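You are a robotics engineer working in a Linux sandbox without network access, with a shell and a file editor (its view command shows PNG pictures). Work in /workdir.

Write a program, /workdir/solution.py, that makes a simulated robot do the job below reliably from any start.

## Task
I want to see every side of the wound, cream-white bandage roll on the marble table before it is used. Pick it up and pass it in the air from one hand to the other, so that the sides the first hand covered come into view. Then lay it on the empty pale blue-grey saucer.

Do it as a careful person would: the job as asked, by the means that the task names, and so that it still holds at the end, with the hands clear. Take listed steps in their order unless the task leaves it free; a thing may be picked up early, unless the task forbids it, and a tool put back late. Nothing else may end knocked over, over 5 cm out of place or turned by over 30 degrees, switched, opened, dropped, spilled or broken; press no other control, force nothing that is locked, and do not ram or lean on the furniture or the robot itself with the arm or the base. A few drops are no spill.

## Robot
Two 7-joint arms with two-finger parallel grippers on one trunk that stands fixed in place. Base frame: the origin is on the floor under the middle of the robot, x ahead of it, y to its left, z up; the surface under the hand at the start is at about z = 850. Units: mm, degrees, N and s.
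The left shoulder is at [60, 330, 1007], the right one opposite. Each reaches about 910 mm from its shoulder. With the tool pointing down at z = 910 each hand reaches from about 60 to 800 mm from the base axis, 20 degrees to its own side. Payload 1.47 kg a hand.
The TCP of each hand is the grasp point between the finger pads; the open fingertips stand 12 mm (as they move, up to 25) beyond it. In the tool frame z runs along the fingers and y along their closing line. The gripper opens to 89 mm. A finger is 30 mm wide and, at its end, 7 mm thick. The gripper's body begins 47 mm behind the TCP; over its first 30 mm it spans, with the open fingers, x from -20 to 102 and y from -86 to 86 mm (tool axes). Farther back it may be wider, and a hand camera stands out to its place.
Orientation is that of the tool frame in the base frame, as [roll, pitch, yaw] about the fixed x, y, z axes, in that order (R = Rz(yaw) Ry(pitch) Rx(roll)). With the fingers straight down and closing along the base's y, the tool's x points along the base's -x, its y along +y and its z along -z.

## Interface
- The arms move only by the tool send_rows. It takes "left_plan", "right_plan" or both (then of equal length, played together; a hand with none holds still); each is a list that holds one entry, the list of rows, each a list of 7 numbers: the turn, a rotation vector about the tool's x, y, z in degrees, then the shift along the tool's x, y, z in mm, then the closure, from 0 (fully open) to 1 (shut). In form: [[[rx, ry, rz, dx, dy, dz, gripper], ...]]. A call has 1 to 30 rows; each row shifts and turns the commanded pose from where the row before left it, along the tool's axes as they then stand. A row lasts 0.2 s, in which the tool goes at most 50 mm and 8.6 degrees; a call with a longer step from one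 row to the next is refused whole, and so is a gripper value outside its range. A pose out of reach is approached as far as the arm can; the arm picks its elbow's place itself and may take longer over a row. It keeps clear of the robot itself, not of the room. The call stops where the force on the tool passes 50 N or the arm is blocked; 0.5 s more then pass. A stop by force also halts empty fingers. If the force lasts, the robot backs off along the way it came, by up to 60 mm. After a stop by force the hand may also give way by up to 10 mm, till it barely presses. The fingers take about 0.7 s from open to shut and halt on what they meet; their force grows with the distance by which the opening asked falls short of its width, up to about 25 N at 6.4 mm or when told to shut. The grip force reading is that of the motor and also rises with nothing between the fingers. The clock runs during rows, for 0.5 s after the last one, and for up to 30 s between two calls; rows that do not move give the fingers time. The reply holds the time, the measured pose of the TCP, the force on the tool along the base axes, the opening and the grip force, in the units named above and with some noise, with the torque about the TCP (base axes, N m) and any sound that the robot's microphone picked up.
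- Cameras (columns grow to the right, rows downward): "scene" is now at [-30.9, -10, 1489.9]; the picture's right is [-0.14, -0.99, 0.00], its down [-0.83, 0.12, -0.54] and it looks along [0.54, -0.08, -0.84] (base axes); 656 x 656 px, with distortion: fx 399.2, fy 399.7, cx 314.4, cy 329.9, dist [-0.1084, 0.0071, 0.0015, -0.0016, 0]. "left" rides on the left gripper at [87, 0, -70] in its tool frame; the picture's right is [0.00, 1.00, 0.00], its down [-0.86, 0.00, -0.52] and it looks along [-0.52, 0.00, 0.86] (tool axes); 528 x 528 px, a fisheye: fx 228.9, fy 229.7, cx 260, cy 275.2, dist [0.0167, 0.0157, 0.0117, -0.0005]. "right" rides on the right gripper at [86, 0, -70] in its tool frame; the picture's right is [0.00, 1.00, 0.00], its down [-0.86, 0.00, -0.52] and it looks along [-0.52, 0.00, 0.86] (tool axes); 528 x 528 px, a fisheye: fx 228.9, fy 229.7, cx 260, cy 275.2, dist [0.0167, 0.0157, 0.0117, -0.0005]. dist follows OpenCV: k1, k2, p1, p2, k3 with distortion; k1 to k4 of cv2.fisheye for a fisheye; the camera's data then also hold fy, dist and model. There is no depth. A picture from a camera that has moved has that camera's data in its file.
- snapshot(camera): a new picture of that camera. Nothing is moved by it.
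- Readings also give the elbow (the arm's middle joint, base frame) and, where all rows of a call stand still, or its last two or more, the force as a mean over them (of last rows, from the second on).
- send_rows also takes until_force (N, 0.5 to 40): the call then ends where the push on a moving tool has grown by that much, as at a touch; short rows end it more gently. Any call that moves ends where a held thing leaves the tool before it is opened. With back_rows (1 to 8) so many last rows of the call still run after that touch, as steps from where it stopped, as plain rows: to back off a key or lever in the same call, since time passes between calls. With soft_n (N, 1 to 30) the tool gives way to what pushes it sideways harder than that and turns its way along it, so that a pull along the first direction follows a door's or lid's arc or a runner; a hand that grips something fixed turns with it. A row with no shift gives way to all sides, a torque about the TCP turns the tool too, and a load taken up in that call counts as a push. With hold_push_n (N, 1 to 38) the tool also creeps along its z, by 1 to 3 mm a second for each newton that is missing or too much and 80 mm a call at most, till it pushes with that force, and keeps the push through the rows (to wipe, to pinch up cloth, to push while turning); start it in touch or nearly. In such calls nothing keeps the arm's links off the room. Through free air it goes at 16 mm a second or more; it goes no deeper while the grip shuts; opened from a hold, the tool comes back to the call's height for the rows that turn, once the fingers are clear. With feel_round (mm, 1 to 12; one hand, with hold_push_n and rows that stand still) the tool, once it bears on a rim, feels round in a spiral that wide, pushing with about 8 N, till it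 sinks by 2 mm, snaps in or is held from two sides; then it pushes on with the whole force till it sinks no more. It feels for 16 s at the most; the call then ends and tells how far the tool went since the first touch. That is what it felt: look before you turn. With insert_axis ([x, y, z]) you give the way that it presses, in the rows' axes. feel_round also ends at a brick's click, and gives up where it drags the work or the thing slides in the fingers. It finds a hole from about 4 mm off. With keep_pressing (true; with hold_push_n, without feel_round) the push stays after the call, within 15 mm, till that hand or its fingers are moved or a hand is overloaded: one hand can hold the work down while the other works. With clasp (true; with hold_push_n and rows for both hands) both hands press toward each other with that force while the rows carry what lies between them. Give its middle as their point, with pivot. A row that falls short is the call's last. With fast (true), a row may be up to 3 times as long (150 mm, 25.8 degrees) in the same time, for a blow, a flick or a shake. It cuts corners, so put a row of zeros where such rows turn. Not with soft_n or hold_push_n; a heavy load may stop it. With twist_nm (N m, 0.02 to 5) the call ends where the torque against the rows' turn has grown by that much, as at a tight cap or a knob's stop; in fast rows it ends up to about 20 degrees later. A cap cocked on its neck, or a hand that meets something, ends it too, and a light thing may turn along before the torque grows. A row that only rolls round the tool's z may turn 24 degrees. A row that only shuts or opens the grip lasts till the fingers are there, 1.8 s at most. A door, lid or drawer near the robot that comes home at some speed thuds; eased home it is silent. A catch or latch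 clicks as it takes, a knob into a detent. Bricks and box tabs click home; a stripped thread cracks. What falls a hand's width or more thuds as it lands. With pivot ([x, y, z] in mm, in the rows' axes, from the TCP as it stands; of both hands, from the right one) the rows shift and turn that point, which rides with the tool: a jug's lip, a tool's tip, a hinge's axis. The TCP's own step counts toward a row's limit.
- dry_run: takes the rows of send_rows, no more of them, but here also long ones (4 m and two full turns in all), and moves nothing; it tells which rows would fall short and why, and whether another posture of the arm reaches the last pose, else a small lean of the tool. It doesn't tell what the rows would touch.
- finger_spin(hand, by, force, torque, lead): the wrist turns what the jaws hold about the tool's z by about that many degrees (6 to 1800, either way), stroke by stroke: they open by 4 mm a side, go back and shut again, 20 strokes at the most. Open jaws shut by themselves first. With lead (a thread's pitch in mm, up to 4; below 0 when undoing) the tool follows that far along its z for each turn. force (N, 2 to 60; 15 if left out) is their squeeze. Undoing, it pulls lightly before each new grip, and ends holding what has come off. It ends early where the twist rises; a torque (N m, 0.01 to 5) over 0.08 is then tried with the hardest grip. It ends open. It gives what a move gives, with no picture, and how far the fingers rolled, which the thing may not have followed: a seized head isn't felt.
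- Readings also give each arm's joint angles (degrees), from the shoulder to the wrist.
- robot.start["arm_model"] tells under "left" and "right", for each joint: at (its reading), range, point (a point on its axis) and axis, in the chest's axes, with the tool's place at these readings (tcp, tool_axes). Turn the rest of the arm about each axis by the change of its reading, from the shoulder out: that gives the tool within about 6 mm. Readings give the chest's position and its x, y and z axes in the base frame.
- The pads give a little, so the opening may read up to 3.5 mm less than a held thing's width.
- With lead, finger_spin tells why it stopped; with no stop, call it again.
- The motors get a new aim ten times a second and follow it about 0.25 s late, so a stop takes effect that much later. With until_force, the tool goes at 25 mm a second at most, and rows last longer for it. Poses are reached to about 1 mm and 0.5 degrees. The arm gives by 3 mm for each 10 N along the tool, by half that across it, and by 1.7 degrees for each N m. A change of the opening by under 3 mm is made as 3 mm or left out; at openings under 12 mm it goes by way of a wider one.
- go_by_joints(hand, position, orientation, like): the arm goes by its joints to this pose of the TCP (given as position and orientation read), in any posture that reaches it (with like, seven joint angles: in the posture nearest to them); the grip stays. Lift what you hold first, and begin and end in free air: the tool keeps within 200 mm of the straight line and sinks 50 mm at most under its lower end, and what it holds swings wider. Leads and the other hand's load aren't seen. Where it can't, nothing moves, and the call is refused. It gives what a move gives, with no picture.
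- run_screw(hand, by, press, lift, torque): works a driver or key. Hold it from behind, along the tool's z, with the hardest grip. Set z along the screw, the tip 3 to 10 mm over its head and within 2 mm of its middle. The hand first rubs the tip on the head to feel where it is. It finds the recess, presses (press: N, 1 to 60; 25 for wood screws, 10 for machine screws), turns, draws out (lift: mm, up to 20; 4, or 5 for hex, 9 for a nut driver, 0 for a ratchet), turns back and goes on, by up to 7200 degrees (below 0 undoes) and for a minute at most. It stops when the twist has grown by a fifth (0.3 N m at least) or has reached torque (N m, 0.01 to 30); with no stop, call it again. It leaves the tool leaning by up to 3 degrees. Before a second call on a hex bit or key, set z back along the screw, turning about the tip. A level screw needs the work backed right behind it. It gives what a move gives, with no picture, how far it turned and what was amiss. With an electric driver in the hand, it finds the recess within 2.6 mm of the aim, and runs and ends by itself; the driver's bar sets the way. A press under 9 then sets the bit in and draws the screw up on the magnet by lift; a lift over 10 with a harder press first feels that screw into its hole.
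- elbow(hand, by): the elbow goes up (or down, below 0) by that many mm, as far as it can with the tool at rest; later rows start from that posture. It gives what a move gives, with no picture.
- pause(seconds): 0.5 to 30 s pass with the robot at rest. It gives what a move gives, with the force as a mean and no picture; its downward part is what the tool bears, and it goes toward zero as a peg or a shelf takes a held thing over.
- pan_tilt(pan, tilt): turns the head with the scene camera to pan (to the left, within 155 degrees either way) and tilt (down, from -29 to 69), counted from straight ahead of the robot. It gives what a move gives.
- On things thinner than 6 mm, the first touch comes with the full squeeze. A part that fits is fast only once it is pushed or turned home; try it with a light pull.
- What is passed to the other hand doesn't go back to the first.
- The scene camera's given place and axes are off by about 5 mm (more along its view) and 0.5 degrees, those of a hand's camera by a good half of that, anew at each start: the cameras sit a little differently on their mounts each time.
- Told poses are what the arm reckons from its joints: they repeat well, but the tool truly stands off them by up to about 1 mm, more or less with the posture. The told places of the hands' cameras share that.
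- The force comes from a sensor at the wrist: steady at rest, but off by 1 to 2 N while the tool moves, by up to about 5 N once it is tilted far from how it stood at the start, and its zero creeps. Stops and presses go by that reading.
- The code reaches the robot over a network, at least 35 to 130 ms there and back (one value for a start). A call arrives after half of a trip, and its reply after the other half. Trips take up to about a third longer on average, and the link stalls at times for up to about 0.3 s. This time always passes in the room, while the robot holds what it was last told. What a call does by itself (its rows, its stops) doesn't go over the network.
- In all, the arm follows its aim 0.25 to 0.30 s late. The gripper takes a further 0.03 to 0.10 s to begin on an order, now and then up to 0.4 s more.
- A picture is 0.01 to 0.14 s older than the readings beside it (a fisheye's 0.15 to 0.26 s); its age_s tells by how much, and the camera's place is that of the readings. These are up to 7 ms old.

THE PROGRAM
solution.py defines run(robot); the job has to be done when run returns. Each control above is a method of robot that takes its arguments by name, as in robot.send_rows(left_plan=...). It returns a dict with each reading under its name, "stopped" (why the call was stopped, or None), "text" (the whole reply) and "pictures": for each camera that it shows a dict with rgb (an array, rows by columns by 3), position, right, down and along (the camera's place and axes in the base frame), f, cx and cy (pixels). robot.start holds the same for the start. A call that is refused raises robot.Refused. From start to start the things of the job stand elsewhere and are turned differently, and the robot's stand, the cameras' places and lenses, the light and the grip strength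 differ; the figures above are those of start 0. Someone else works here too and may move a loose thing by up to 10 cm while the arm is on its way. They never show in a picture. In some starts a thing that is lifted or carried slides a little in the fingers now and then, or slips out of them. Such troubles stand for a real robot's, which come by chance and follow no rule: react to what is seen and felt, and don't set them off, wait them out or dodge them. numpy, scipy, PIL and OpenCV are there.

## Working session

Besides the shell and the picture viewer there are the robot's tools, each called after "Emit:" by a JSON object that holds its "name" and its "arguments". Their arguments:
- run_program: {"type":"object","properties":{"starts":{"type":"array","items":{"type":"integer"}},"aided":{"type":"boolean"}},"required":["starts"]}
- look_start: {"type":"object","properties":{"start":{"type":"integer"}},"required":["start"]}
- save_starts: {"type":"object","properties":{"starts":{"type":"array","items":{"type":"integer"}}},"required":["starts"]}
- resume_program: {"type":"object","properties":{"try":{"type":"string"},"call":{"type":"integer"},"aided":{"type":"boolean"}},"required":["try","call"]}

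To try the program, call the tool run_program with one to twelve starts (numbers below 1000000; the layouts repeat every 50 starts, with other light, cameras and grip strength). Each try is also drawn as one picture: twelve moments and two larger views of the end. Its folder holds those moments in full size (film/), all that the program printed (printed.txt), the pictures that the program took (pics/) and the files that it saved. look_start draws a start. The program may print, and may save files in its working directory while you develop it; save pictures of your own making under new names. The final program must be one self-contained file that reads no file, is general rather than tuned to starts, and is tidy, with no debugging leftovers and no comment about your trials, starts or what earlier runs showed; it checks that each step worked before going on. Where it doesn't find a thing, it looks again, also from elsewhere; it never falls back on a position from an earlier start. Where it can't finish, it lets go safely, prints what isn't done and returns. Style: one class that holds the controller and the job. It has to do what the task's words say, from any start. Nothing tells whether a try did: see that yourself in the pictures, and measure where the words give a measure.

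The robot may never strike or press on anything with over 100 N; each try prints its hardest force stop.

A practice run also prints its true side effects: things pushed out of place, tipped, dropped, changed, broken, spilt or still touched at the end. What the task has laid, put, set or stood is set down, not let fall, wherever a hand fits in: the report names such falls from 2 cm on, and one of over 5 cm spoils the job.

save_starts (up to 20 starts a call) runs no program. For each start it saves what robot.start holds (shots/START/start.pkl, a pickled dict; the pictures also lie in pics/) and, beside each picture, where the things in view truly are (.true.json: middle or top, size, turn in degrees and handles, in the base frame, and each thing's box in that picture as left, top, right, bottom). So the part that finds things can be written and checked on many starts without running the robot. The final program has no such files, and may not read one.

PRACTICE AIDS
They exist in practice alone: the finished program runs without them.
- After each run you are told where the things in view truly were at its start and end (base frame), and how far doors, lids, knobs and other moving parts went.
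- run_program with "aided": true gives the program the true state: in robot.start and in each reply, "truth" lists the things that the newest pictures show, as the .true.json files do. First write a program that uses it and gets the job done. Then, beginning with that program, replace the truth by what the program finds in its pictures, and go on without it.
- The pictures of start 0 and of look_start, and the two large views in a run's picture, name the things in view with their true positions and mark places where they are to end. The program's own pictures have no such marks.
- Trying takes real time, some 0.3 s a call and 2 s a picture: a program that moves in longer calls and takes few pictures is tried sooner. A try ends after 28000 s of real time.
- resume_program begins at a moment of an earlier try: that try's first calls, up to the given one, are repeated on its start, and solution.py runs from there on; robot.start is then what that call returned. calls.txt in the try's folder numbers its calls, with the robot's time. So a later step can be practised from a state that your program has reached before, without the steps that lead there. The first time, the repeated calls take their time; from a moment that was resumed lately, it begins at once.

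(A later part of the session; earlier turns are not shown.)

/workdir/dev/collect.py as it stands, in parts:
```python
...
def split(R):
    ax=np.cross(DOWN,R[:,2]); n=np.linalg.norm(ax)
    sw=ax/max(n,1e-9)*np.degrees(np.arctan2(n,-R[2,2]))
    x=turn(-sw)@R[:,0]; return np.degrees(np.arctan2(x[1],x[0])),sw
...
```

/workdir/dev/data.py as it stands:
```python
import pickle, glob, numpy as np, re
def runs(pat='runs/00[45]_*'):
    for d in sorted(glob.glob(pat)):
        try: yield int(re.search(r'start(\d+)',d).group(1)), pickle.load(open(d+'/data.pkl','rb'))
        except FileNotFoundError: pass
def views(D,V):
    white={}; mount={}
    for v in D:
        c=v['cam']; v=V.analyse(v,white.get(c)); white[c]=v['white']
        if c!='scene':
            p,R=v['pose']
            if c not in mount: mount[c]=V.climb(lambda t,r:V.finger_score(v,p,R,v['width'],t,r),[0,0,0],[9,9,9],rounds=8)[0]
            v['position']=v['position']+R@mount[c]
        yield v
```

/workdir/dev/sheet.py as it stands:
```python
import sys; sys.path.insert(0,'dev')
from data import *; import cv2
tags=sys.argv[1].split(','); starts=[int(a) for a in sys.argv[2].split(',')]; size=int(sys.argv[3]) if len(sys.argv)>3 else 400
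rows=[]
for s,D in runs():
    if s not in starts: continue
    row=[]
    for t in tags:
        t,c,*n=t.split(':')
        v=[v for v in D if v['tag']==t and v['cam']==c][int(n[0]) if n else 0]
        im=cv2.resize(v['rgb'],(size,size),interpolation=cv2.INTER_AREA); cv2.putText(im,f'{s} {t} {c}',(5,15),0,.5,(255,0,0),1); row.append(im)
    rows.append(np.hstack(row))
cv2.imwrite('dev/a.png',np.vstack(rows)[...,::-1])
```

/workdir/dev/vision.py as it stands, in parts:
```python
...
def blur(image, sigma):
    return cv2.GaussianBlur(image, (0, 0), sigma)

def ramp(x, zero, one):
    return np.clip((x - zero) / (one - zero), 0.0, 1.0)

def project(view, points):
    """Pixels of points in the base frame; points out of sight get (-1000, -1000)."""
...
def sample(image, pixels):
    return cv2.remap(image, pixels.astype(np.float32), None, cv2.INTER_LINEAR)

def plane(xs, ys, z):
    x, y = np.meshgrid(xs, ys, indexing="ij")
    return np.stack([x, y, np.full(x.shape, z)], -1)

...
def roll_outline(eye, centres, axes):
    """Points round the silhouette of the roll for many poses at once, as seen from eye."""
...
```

View /workdir/dev/a.png

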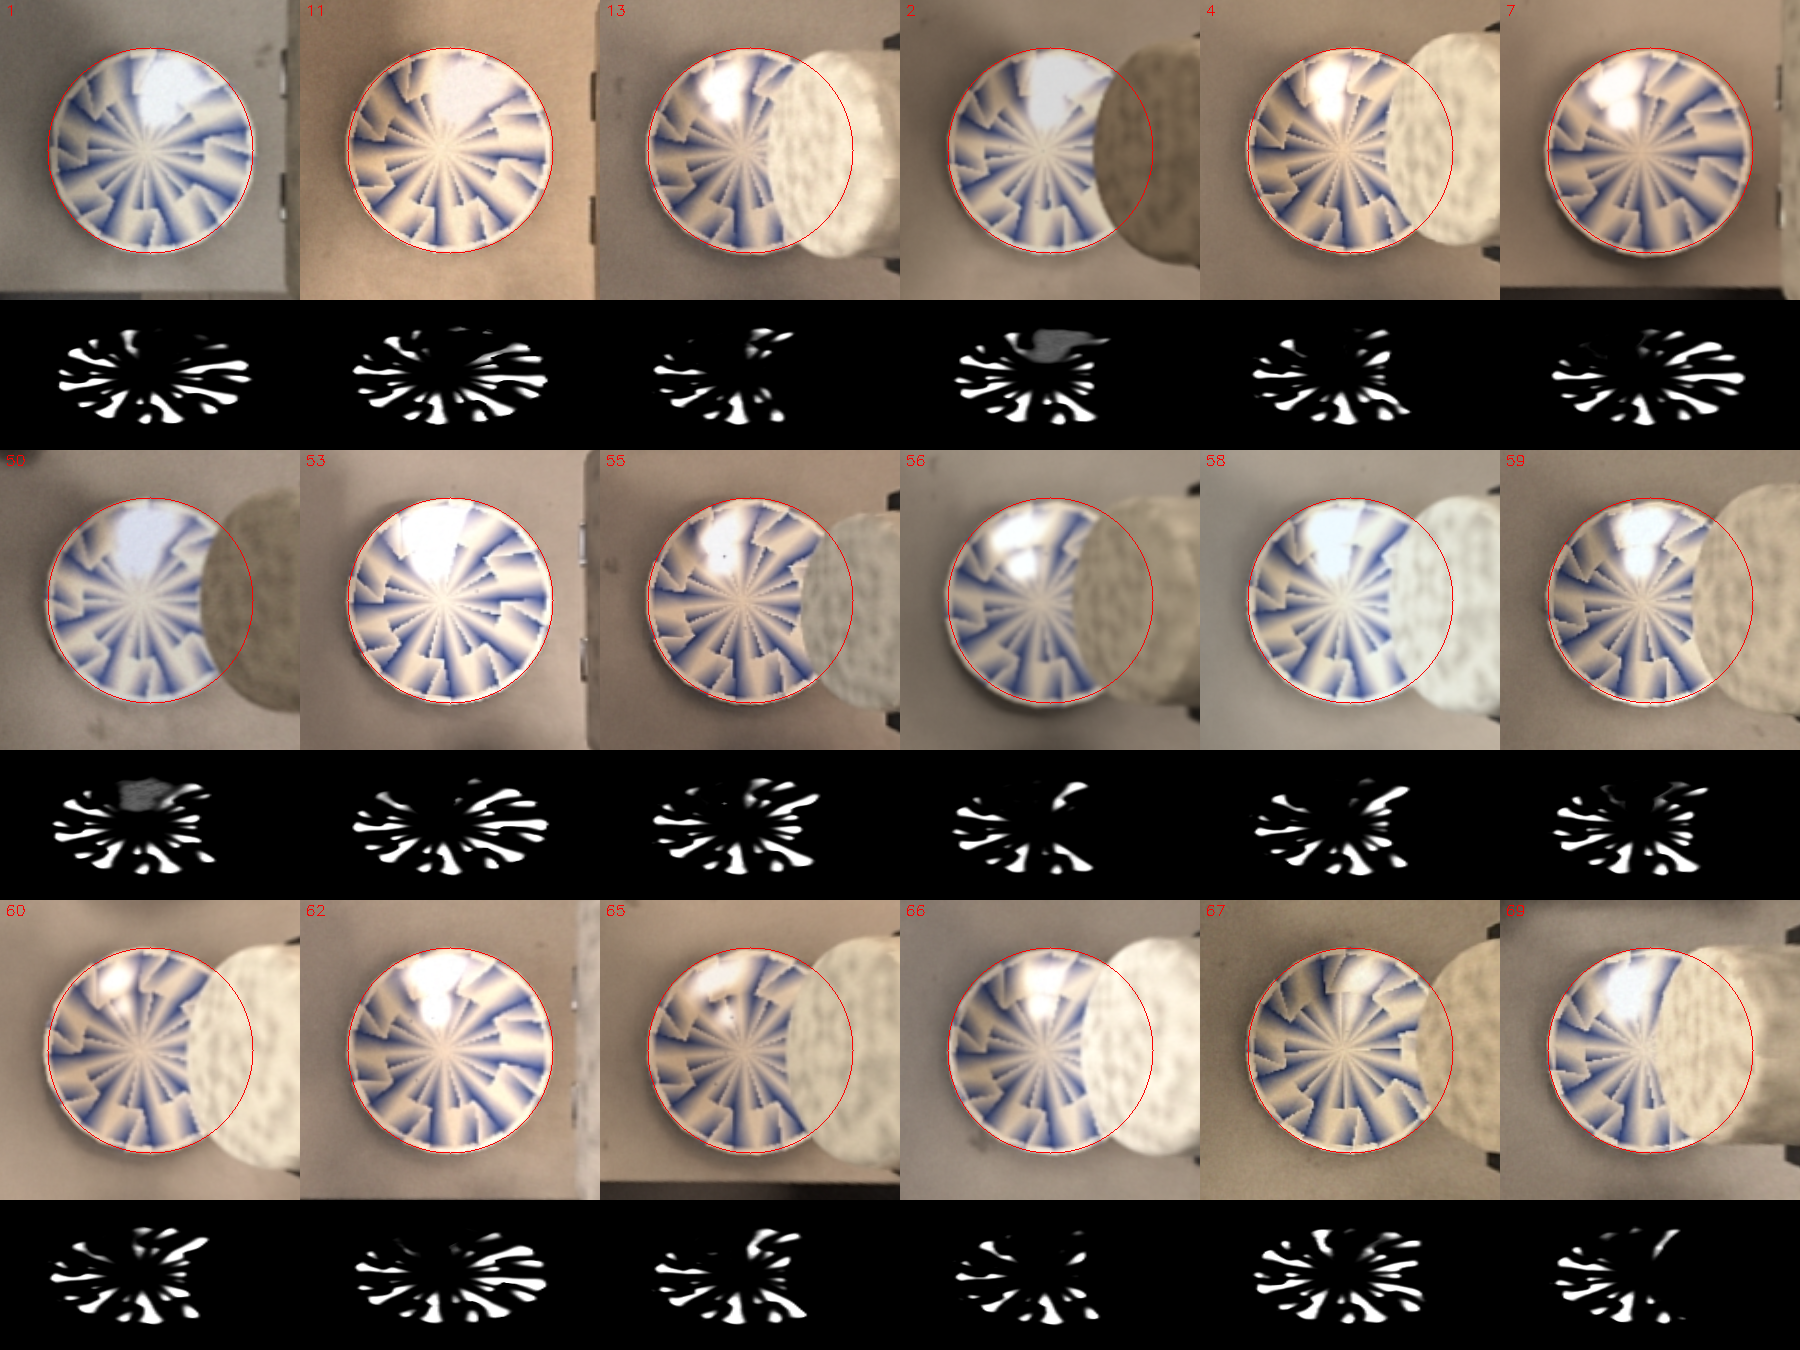

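```bash
cd /workdir; cat > dev/t8.py <<'EOF'
import sys; sys.path.insert(0,'dev')
from data import *; from vision import *; import vision
from collections import defaultdict
np.set_printoptions(precision=2,suppress=True,linewidth=200)
def saucer_map(view):
    pixels=project(view,plane(XS,YS,TABLE_Z+SAUCER_HEIGHT))
    seen,light,blue,pale=(sample(view[n],pixels) for n in('seen','light','blue2','pale'))
    dx,dy=np.mgrid[-80:81:2,-80:81:2].astype(np.float32); r=np.hypot(dx,dy)+1e-6
    def ring(image,lo,hi,w=1.0):
        k=((r>=lo)&(r<=hi)).astype(np.float32)
        return cv2.filter2D(image,-1,k*w/k.sum(),borderType=cv2.BORDER_CONSTANT)
    gx,gy=np.gradient(light); n=(np.hypot(gx,gy)+0.04)
    gx,gy=gx/n*seen,gy/n*seen
    edge=-ring(gx,SAUCER_RADIUS-0.5,SAUCER_RADIUS+2,dx/r)-ring(gy,SAUCER_RADIUS-0.5,SAUCER_RADIUS+2,dy/r)
    mott=np.minimum(np.minimum(blur(blue,3.),blur(pale,3.))/0.15,1)
    pattern=ring(mott,30,58); spill=ring(np.minimum(blur(blue,1.)*3,1),66,78)
    return edge,pattern,spill
S=defaultdict(list)
for s,D in runs():
    for v in views(D,vision):
        tag=v['tag']; key=tag+' '+v['cam']
        if tag in('home','over','low','laid','end','above','show'):
            rgb=v['rgb'].astype(np.float32)
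            v['blue2']=(v['seen']*ramp(-v['yellow'],0.07,0.16)*ramp(-v['red'],0.02,0.07)*ramp(v['light'],-1.6,-1.2)*ramp(v['light'],0.25,0.05)).astype(np.float32)
            c=np.array(v['known']['salad saucer']['centre'])
            e,p,sp=saucer_map(v); sc=e+p-sp
            d=np.hypot(XS[:,None]-c[0],YS[None]-c[1])
            i,j=np.unravel_index(np.argmax(np.where(d<30,sc,-9)),sc.shape)
            k,l=np.unravel_index(np.argmax(np.where(d>90,sc,-9)),sc.shape)
            S[key].append([XS[i]-c[0],YS[j]-c[1],sc[i,j],e[i,j],p[i,j],sp[i,j],sc[k,l],e[k,l],p[k,l]])
for k in sorted(S):
    a=np.array(S[k]); print(k,len(a),'\n min',a.min(0),'\n med',np.median(a,0),'\n max',a.max(0))
EOF
time python dev/t8.py
```

```text
above left 18 
 min [-28.   -23.     0.    -0.     0.    -0.     0.31   0.02  -0.  ] 
 med [1.   0.   0.17 0.11 0.06 0.   0.37 0.32 0.  ] 
 max [16.   29.    1.38  0.53  0.86  0.    0.76  0.39  0.87]
end scene 18 
 min [-8.   -9.    1.29  0.69  0.56  0.    0.33 -0.06  0.08] 
 med [1.5  3.5  1.45 0.76 0.69 0.   0.5  0.11 0.44] 
 max [10.    7.    1.61  0.81  0.84  0.    0.88  0.27  0.81]
home left 18 
 min [-29.   -28.     0.     0.     0.     0.     0.25   0.03  -0.  ] 
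 med [1.   0.5  0.   0.   0.   0.   0.31 0.26 0.  ] 
 max [28.   11.    1.61  0.74  0.95  0.    0.82  0.31  0.91]
home right 18 
 min [-2.   -2.    0.    0.    0.   -0.    0.45 -0.05  0.32] 
 med [0.   0.5  1.69 0.76 0.89 0.   0.63 0.04 0.61] 
 max [ 9.   22.    1.8   0.82  1.    0.    0.69  0.22  0.66]
home scene 18 
 min [-8.   -9.    1.23  0.75  0.48  0.    0.32 -0.06  0.06] 
 med [1.5  3.5  1.7  0.8  0.94 0.   0.49 0.11 0.44] 
 max [10.    7.    1.82  0.84  0.98  0.    0.9   0.3   0.8 ]
laid right 18 
 min [-2.   -1.    1.29  0.68  0.6   0.    0.31 -0.05 -0.  ] 
 med [-0.5   0.    1.41  0.72  0.69  0.    0.55  0.14  0.44] 
 max [0.   2.   1.51 0.8  0.79 0.   0.72 0.38 0.99]
low right 18 
 min [-2.   -1.    1.    0.37  0.55  0.    0.27  0.03 -0.  ] 
 med [0.   0.   1.07 0.48 0.61 0.   0.54 0.23 0.36] 
 max [2.   1.   1.27 0.6  0.67 0.07 0.74 0.37 0.9 ]
over right 18 
 min [-2.   -2.    1.03  0.51  0.47  0.    0.34 -0.03 -0.  ] 
 med [0.   0.   1.21 0.58 0.64 0.   0.54 0.13 0.44] 
 max [1.   2.   1.6  0.77 0.86 0.   0.81 0.5  0.98]
show scene 36 
 min [-8.   -9.    0.42  0.21  0.14  0.    0.38 -0.09 -0.  ] 
 med [1.5  4.   1.66 0.78 0.9  0.   0.48 0.11 0.4 ] 
 max [10.    9.    1.79  0.81  0.98  0.01  0.78  0.39  0.8 ]
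real	0m19.466s
user	0m18.910s
sys	0m1.090s
```

```bash
cd /workdir; python dev/sheet.py above:left,pre:left,show:scene:0,show:scene:1 7,13,1 450
```

```text
(no output)
```

View /workdir/dev/a.png

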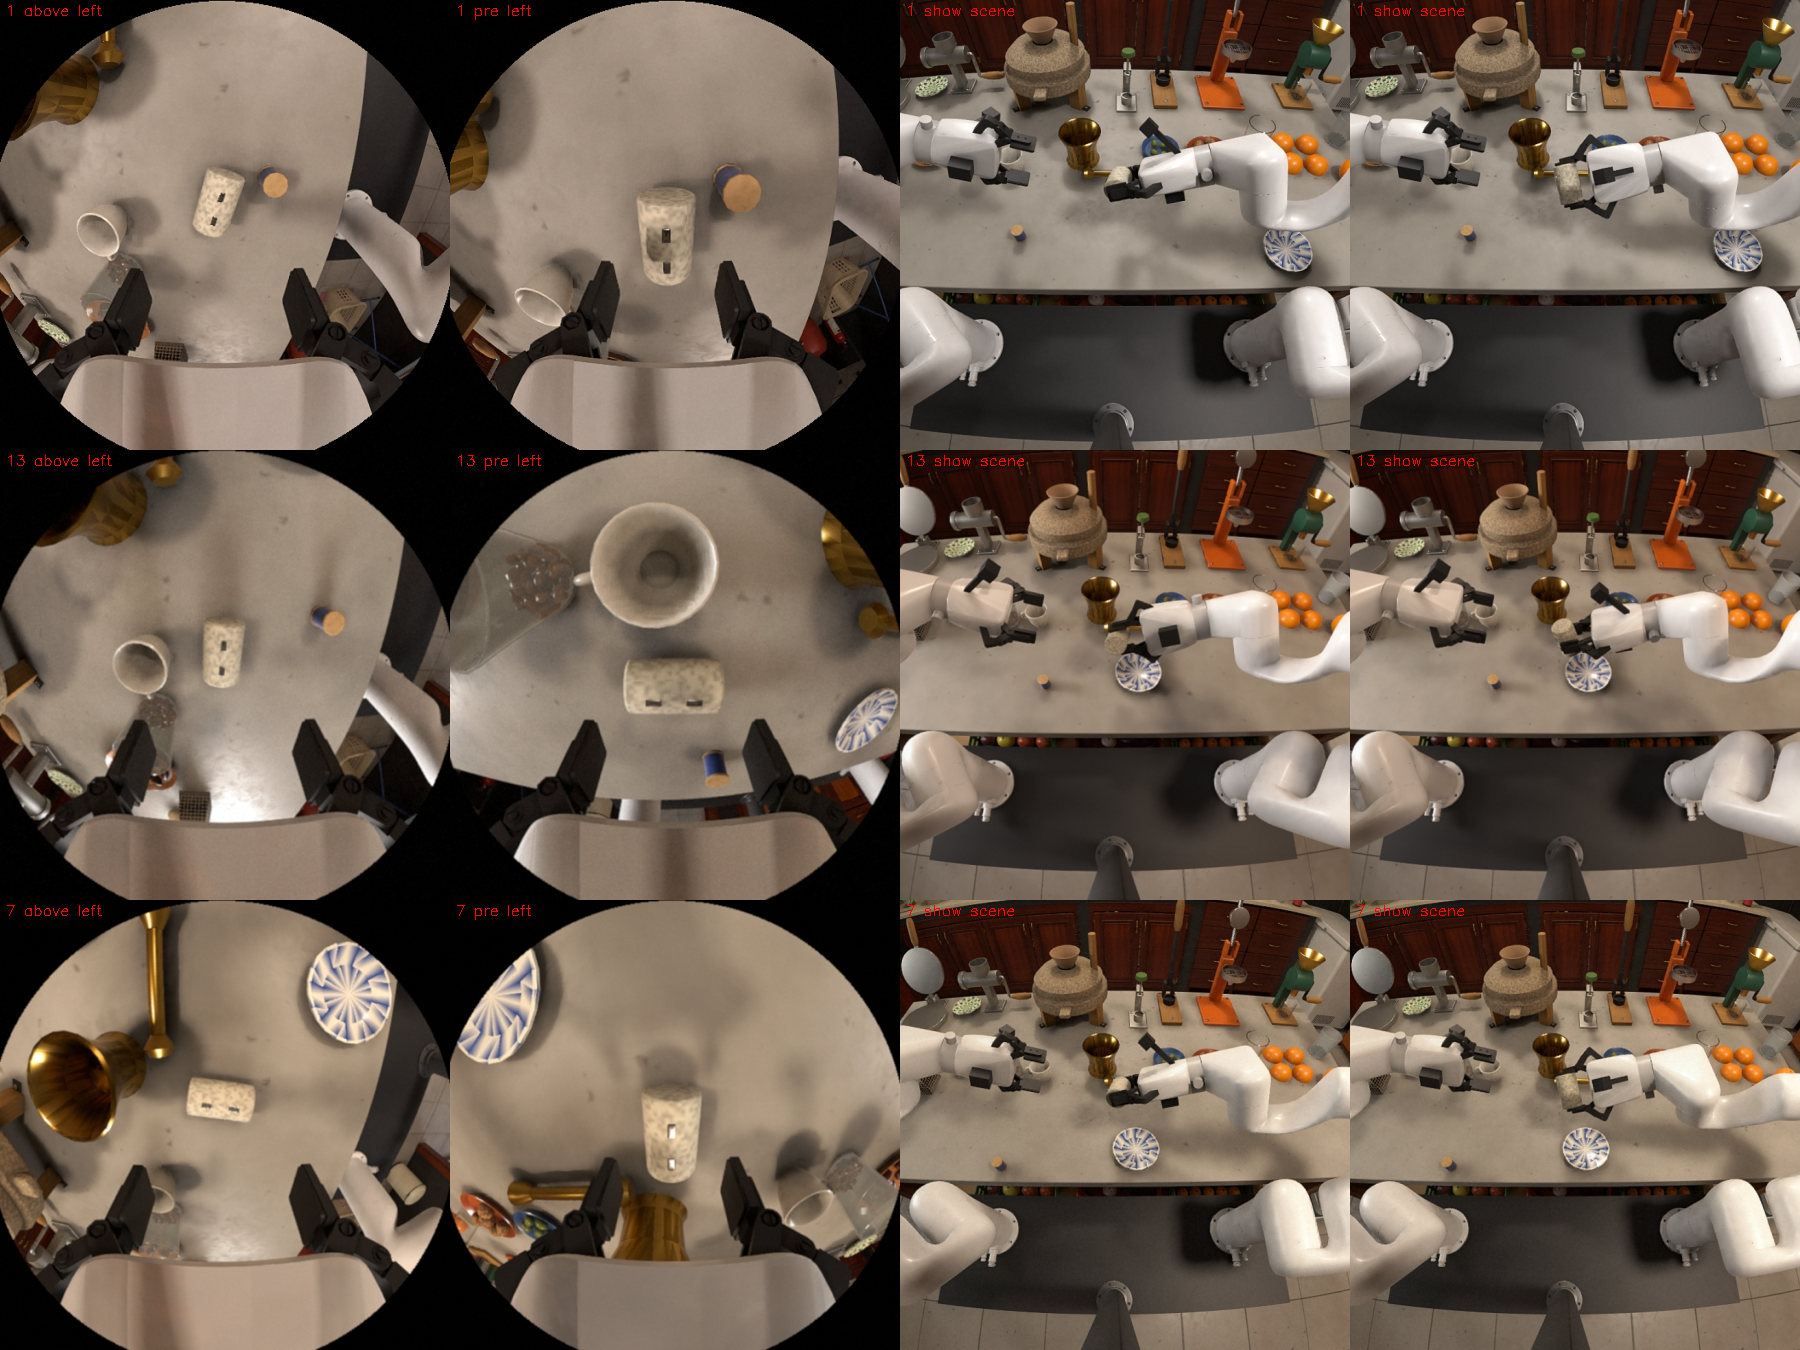

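```bash
cd /workdir; cat > dev/t9.py <<'EOF'
import sys; sys.path.insert(0,'dev')
from data import *; from vision import *; import vision
def bare(v):
    relief=blur(np.abs(blur(v['light'],1.0)-blur(v['light'],3.0)),2.0)
    return v['plain']*ramp(v['light'],-1.2,-0.9)*ramp(relief,0.022,0.012)
rows=[]
for s,D in runs():
    if s not in [int(a) for a in sys.argv[1].split(',')]: continue
    row=[]
    for v in views(D,vision):
        if (v['tag'],v['cam']) in(('home','scene'),('home','left'),('above','left'),('pre','left')):
            b=bare(v)[...,None]
            im=(v['rgb']*(0.5+0.5*b)+(1-b)*np.array([120,0,0])).clip(0,255).astype(np.uint8)
            row.append(cv2.resize(im,(450,450),interpolation=cv2.INTER_AREA))
    rows.append(np.hstack(row))
cv2.imwrite('dev/a.png',np.vstack(rows)[...,::-1])
EOF
python dev/t9.py 1,13,7,67
```

```text
(no output)
```

View /workdir/dev/a.png

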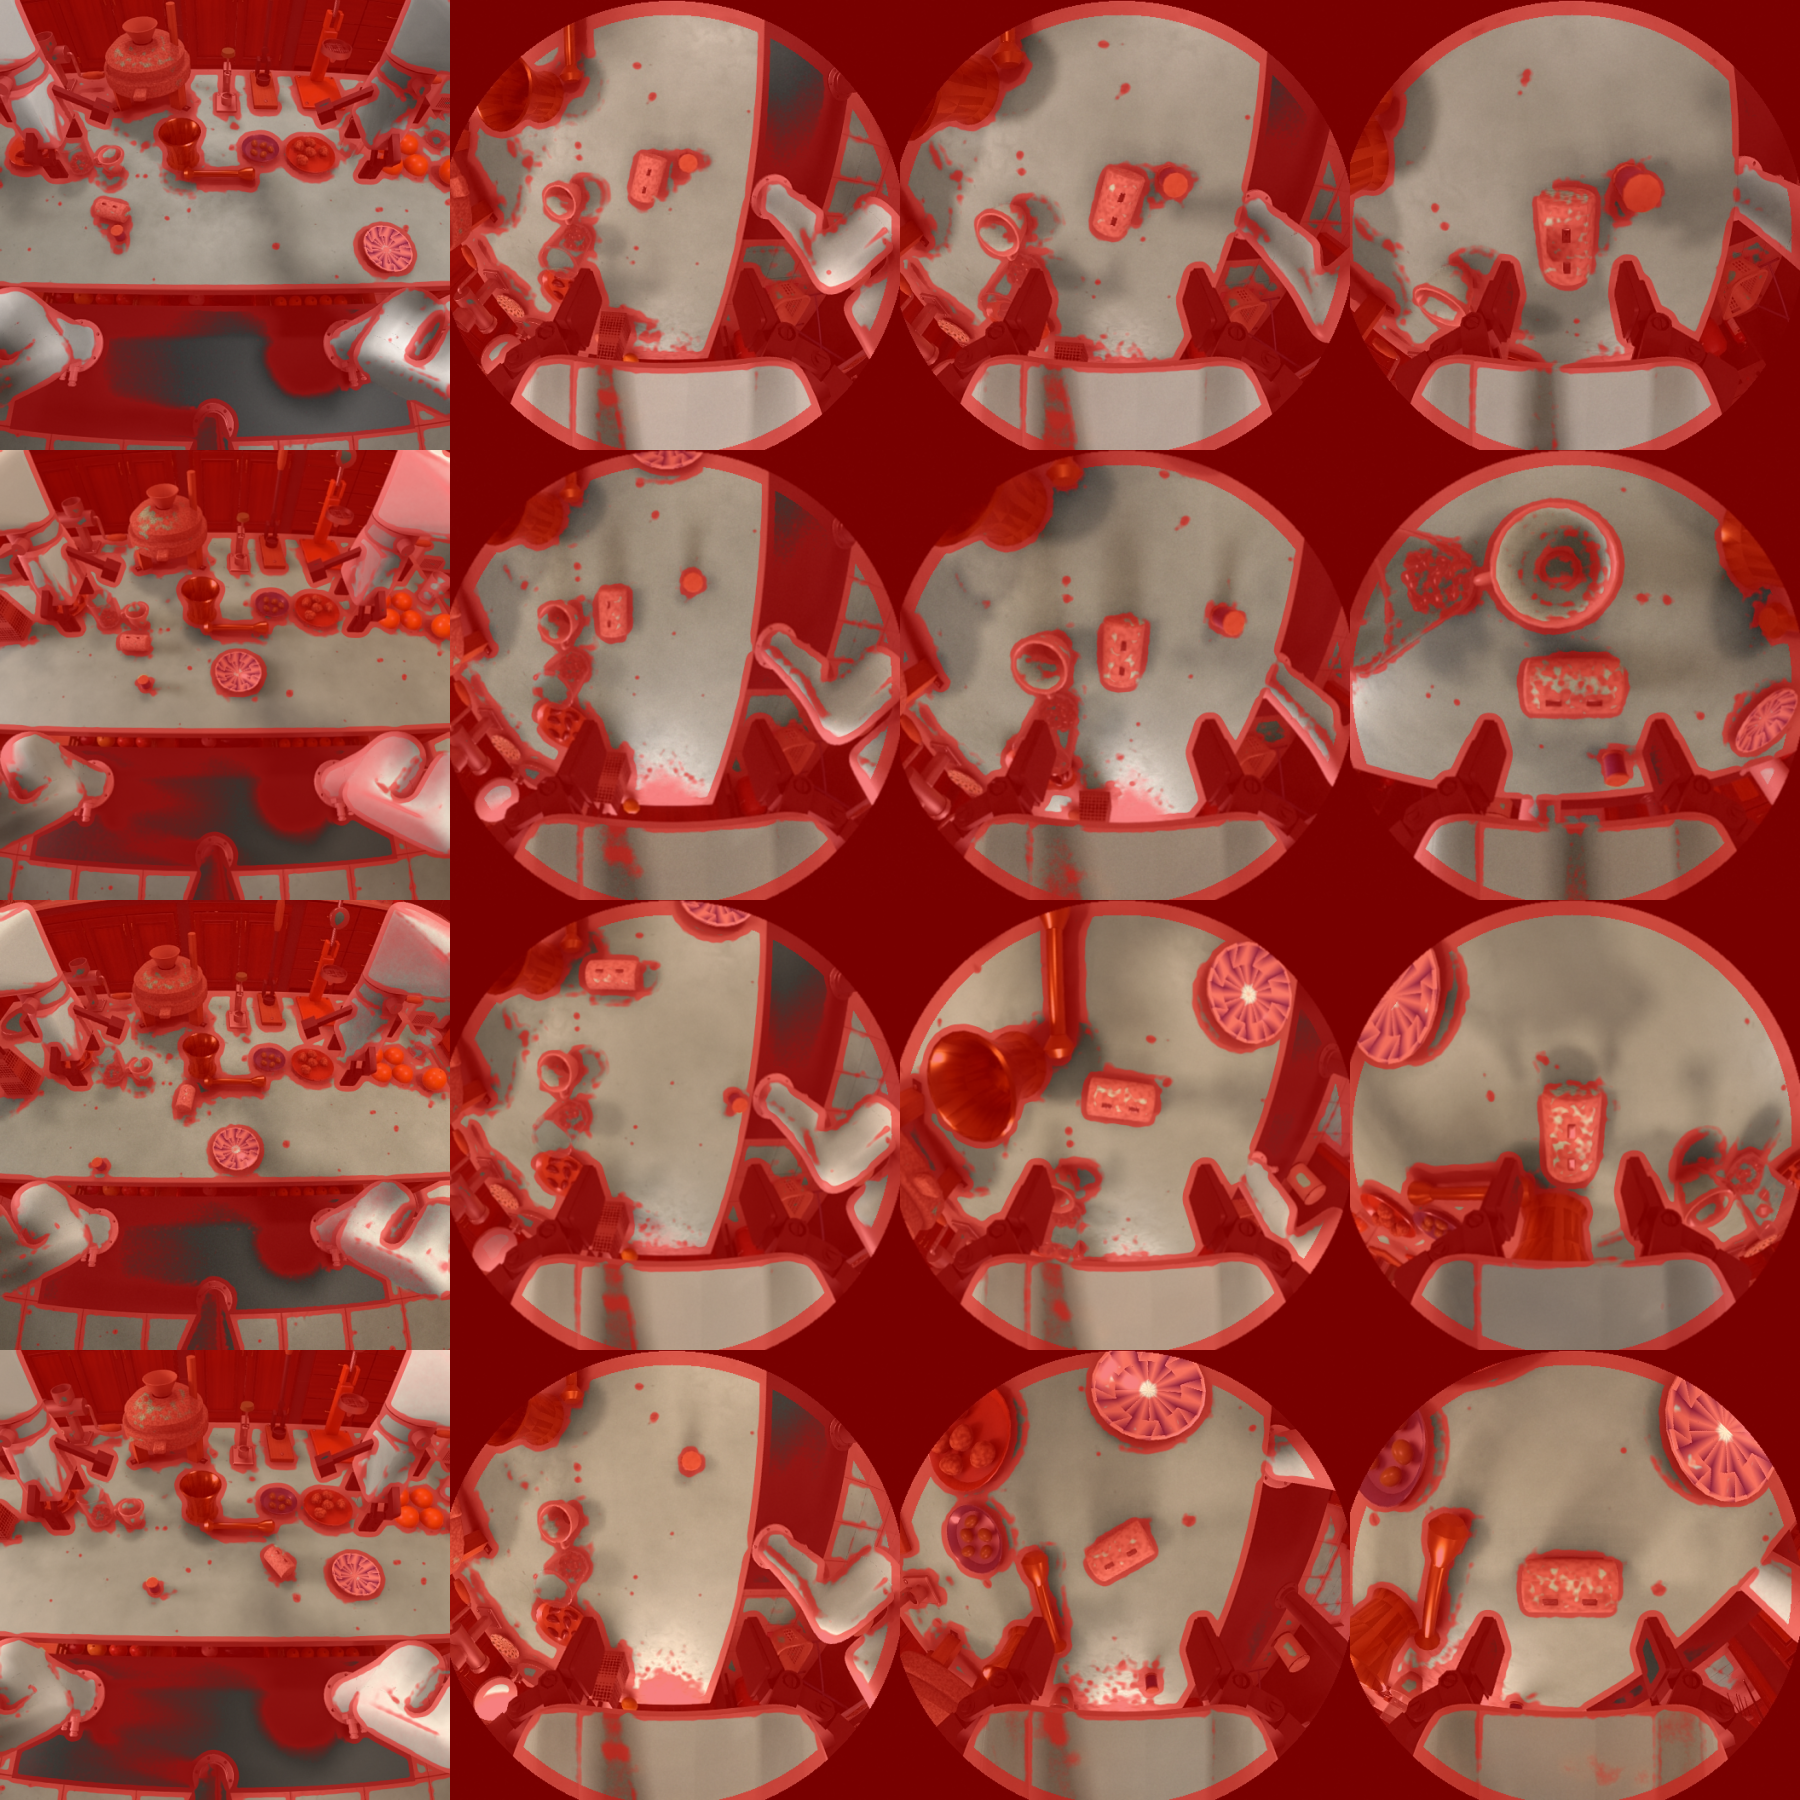

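```bash
cd /workdir; cat > dev/t10.py <<'EOF'
import sys; sys.path.insert(0,'dev')
from data import *; from vision import *; import vision
from scipy import ndimage
np.set_printoptions(precision=0,suppress=True,linewidth=200)
def upright(yaw):
    a=np.radians(yaw); x=np.array([np.cos(a),np.sin(a),0]); return np.c_[x,np.cross(-UP,x),-UP]
def bare(v):
    relief=blur(np.abs(blur(v['light'],1.0)-blur(v['light'],3.0)),2.0)
    return (v['plain']>.5)&(v['light']>-1.05)&(relief<0.017)
def obstacles(vs,xy,support=True):
    span=np.arange(-160,161,4.0); zs=TABLE_Z+np.arange(10,170,6.)
    cells=np.stack([plane(xy[0]+span,xy[1]+span,z) for z in zs])
    free=np.zeros(cells.shape[:3],bool)
    for v in vs:
        labels=cv2.connectedComponents(bare(v).astype(np.uint8),connectivity=4)[1].astype(np.float32)
        px=project(v,cells.reshape(-1,len(span),3)).astype(np.float32)
        hit=cv2.remap(labels,px,None,cv2.INTER_NEAREST).astype(int).reshape(free.shape)
        counts=np.bincount(hit[0].ravel(),minlength=2)
        if counts[1:].max()<200: continue
        table=cv2.dilate((labels==1+counts[1:].argmax()).astype(np.float32),np.ones((5,5)))
        free|=sample(table,px).reshape(free.shape)>.5
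    free[:,:free[0].any(1).argmax()+3]=True
    occ=ndimage.binary_opening(~free,np.ones((1,3,3)))
    if support:
        for k in range(1,len(zs)): occ[k]&=ndimage.binary_dilation(occ[k-1])
    return cells[occ]
def clearance(points,p,R,w):
    q=(points-p)@R; q[:,1]=np.abs(q[:,1]); h=w/2
    boxes=np.array([[-15,15,h+8,20],[-15,15,h+14,8],[-20,20,h+22,-22],[-20,20,h+32,-36],[-20,20,h+44,-47],[-20,102,20,-47],[-45,45,h+44,-77]])
    gap=np.stack([np.maximum(boxes[:,0]-q[:,:1],q[:,:1]-boxes[:,1]),q[:,1:2]-boxes[:,2],q[:,2:]-boxes[:,3]],-1)
    d=np.linalg.norm(gap.clip(0),axis=-1)+gap.max(-1).clip(None,0)
    return d.min(initial=60)
import subprocess
true={int(l[:2]):l for l in subprocess.check_output(['python','dev/clear.py'],text=True).splitlines()}
for s,D in runs():
    vs=[v for v in views(D,vision) if (v['tag'],v['cam']) in(('home','scene'),('home','left'),('above','left'))]
    t=vs[-1]['known']['bandage roll']; c=np.array(t['centre']); a=np.radians(t['yaw']); ax=np.array([np.cos(a),np.sin(a),0])
    out=[]
    for sup in(0,1):
        P=obstacles(vs,c,sup); d=P-c; al=d@ax
        P=P[(np.abs(al)>37.5+10)|(np.abs(d@np.cross(UP,ax))>23+10)]
        out.append(np.array([clearance(P,c+[0,0,up],upright(t['yaw']+off+f),w) for w,up,off in((89,3,90),(66,8,0)) for f in(0,180)]))
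    import re
    print(s,*out,'true',re.findall(r':\s+(\d+) (\w+)',true[s%50]),vs[0]['known']['brass mortar']['yaw'])
EOF
time python dev/t10.py
```

```text
1 [-20. -16. -23. -23.] [-16. -16. -18. -18.] true [('25', 'reel'), ('25', 'reel'), ('16', 'reel'), ('16', 'reel')] 90.0
11 [-10. -10.  24.  24.] [-10. -10.  33.  33.] true [('57', 'reel'), ('57', 'reel'), ('62', 'reel'), ('62', 'reel')] 90.0
13 [-17. -20. -37. -37.] [-10. -20. -22. -22.] true [('44', 'alm'), ('20', 'esp'), ('5', 'esp'), ('5', 'esp')] 90.0
2 [-20. -12.  -5.  -5.] [-8. -8. -4. -4.] true [('38', 'reel'), ('57', 'reel'), ('18', 'reel'), ('18', 'reel')] 90.0
4 [-39. -39. -36. -36.] [-24. -24. -36. -36.] true [('21', 'alm'), ('20', 'esp'), ('13', 'alm'), ('22', 'esp')] 90.0
7 [-40. -40. -40. -40.] [-18. -20. -40. -40.] true [('4', 'mortar'), ('4', 'mortar'), ('0', 'mortar'), ('46', 'pestle')] 90.0
50 [-21. -21.  -5.   1.] [-5. -5.  1.  1.] true [('73', 'esp'), ('71', 'pestle'), ('55', 'esp'), ('98', 'pestle')] 90.0
53 [-22. -22. -33. -33.] [-10. -10.  26.  26.] true [('66', 'saucer'), ('66', 'saucer'), ('72', 'saucer'), ('72', 'saucer')] 90.0
55 [ -9. -20. -28. -28.] [-9. -9. 16. 16.] true [('67', 'reel'), ('38', 'reel'), ('24', 'reel'), ('24', 'reel')] 90.0
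56 [-37. -37. -20.   3.] [-10. -10.   1.  25.] true [('38', 'reel'), ('62', 'esp'), ('32', 'reel'), ('32', 'reel')] 90.0
58 [-37. -37. -33. -33.] [-21. -21.   0. -13.] true [('73', 'pestle'), ('46', 'mortar'), ('60', 'pestle'), ('60', 'pestle')] 90.0
59 [-20. -20. -39. -39.] [-10. -10.  33.  33.] true [('88', 'saucer'), ('88', 'saucer'), ('79', 'saucer'), ('123', 'saucer')] 90.0
60 [ -5. -17.  -6.  -6.] [-5. -5.  0.  1.] true [('26', 'reel'), ('26', 'reel'), ('73', 'reel'), ('43', 'reel')] 90.0
62 [-19. -11. -28. -28.] [-5. -5. -7. -7.] true [('129', 'saucer'), ('89', 'saucer'), ('114', 'saucer'), ('114', 'saucer')] 90.0
65 [-38. -38. -19. -17.] [-15. -11. -17. -17.] true [('57', 'reel'), ('57', 'reel'), ('107', 'reel'), ('46', 'reel')] 90.0
66 [-10. -10.  33.  33.] [-10. -10.  33.  33.] true [('176', 'pestle'), ('209', 'reel'), ('204', 'pestle'), ('192', 'reel')] 90.0
67 [-40. -40. -33. -33.] [-40. -40. -26. -26.] true [('43', 'pestle'), ('43', 'pestle'), ('43', 'pestle'), ('74', 'pestle')] 90.0
69 [ -4. -20. -27. -27.] [ -4. -20. -27. -27.] true [('88', 'esp'), ('20', 'esp'), ('38', 'esp'), ('38', 'esp')] 90.0
real	0m10.775s
user	0m10.230s
sys	0m0.631s
```

```bash
cd /workdir; cat > dev/t10.py <<'EOF'
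import sys; sys.path.insert(0,'dev')
from data import *; from vision import *; import vision
from scipy import ndimage
np.set_printoptions(precision=0,suppress=True,linewidth=200)
def upright(yaw):
    a=np.radians(yaw); x=np.array([np.cos(a),np.sin(a),0]); return np.c_[x,np.cross(-UP,x),-UP]
def bare(v):
    relief=blur(np.abs(blur(v['light'],1.0)-blur(v['light'],2.0)),1.5)
    return (v['plain']>.5)&(v['light']>-1.2)&(relief<float(sys.argv[1]))
def obstacles(vs,xy,ax,support=True):
    span=np.arange(-160,161,4.0); zs=TABLE_Z+np.arange(10,170,6.)
    cells=np.stack([plane(xy[0]+span,xy[1]+span,z) for z in zs])
    free=np.zeros(cells.shape[:3],bool)
    for v in vs:
        b=bare(v).astype(np.uint8)
        o=project(v,roll_outline(v['position'],xy[None],ax[None])).reshape(-1,2)
        own=cv2.dilate(cv2.fillConvexPoly(0*b,cv2.convexHull(o.astype(np.int32)),1),np.ones((13,13)))
        labels=cv2.connectedComponents(b|own,connectivity=4)[1].astype(np.float32)
        px=project(v,cells.reshape(-1,len(span),3)).astype(np.float32)
        hit=cv2.remap(labels,px,None,cv2.INTER_NEAREST).astype(int).reshape(free.shape)
        counts=np.bincount(hit[0].ravel(),minlength=2)
        if counts[1:].max()<200: continue
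        table=cv2.dilate((labels==1+counts[1:].argmax()).astype(np.float32),np.ones((5,5)))
        free|=sample(table,px).reshape(free.shape)>.5
    free[:,:free[0].any(1).argmax()+3]=True
    occ=ndimage.binary_opening(~free,np.ones((1,3,3)))
    if support:
        for k in range(1,len(zs)): occ[k]&=ndimage.binary_dilation(occ[k-1])
    return cells[occ],(occ*(zs-850)[:,None,None]).max(0)
def clearance(points,p,R,w):
    q=(points-p)@R; q[:,1]=np.abs(q[:,1]); h=w/2
    boxes=np.array([[-15,15,h+8,20],[-15,15,h+14,8],[-20,20,h+22,-22],[-20,20,h+32,-36],[-20,20,h+44,-47],[-20,102,20,-47],[-45,45,h+44,-77]])
    gap=np.stack([np.maximum(boxes[:,0]-q[:,:1],q[:,:1]-boxes[:,1]),q[:,1:2]-boxes[:,2],q[:,2:]-boxes[:,3]],-1)
    d=(np.linalg.norm(gap.clip(0),axis=-1)+gap.max(-1).clip(None,0)).min(1)
    return d.min(initial=60)
import subprocess,re
true={int(l[:2]):l for l in subprocess.check_output(['python','dev/clear.py'],text=True).splitlines()}
ims=[]
for s,D in runs():
    vs=[v for v in views(D,vision) if (v['tag'],v['cam']) in(('home','scene'),('home','left'),('above','left'),('pre','left'))]
    t=vs[-1]['known']['bandage roll']; c=np.array(t['centre']); a=np.radians(t['yaw']); ax=np.array([np.cos(a),np.sin(a),0])
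    out=[]; col=[]
    for use in(vs[:3],vs[1:3],vs[1:]):
        P,H=obstacles(use,c,ax,1)
        out.append(np.array([clearance(P,c+[0,0,up],upright(t['yaw']+off+f),w) for w,up,off in((89,3,90),(66,8,0)) for f in(0,180)]))
        im=cv2.applyColorMap((H[::-1,::-1]*1.5).astype(np.uint8),cv2.COLORMAP_TURBO); col.append(cv2.resize(im,(200,200),interpolation=0))
    span=np.linspace(160,-160,200); im=sample(vs[2]['rgb'],project(vs[2],plane(c[0]+span,c[1]+span,860)))[...,::-1].copy(); cv2.putText(im,str(s),(5,15),0,.5,(0,0,255),1)
    ims.append(np.vstack([im]+col))
    print(s,*out,'true',re.findall(r':\s+(\d+) \w+',true[s%50]))
cv2.imwrite('dev/a.png',np.vstack([np.hstack(ims[:9]),np.hstack(ims[9:])]))
EOF
time python dev/t10.py 0.012
```

```text
1 [ 5.  5. 13. 13.] [ 5.  5. -2. -2.] [12. 12. 12. 13.] true ['25', '25', '16', '16']
11 [ 18. -18.  -6.  -6.] [-36. -36. -44. -44.] [-36. -36. -44. -44.] true ['57', '57', '62', '62']
13 [ 1. -9. -8. -8.] [ -4. -20. -17. -17.] [17.  3.  3.  3.] true ['44', '20', '5', '5']
2 [ 0.  0. 17. 15.] [ 0.  0. 11. 11.] [ 0.  0. 11. 11.] true ['38', '57', '18', '18']
4 [ -5. -13. -32. -32.] [ -5. -20. -35. -35.] [ 21. -14.   2.   2.] true ['21', '20', '13', '22']
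7 [-18. -18. -13.  -7.] [-18. -18. -13.  -7.] [-1. -1. -5. -3.] true ['4', '4', '0', '46']
50 [32. -4. 19. 19.] [31. -4. 19. 19.] [31. -4. 19. 19.] true ['73', '71', '55', '98']
53 [11. 11. 29. 29.] [11. 11. 16. 16.] [11. 11. 16. 16.] true ['66', '66', '72', '72']
55 [55. -3. 15. 15.] [-15. -20. -40. -40.] [ 37. -17.   2.   2.] true ['67', '38', '24', '24']
56 [33. 21. 28. 28.] [3. 4. 1. 1.] [21.  4.  7.  7.] true ['38', '62', '32', '32']
58 [-20. -20.   0. -11.] [-20. -20.   0. -11.] [-13. -13.   6. -11.] true ['73', '46', '60', '60']
59 [29. 29. 36. 60.] [ 9.  9. 11. 52.] [ 9.  9. 18. 52.] true ['88', '88', '79', '123']
60 [ 6.  6. 52. 32.] [-36. -36. -40. -40.] [ 9.  9. 55. 32.] true ['26', '26', '73', '43']
62 [ -9.  -9.  -9. -11.] [-44. -44. -39. -39.] [-33. -33. -38. -38.] true ['129', '89', '114', '114']
65 [27. 27. 60. 26.] [27. 27. 60. 26.] [-45. -45. -37. -37.] true ['57', '57', '107', '46']
66 [  3. -20. -16. -16.] [-38. -38. -45. -45.] [ -9. -20. -10. -10.] true ['176', '209', '204', '192']
67 [-42. -42. -20. -17.] [-42. -42. -22. -22.] [-36. -36. -20.  -0.] true ['43', '43', '43', '74']
69 [ 21. -15. -11. -11.] [ 19. -20. -13. -13.] [ 21.  -6. -11. -11.] true ['88', '20', '38', '38']
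real	0m10.786s
user	0m10.659s
sys	0m0.599s
```

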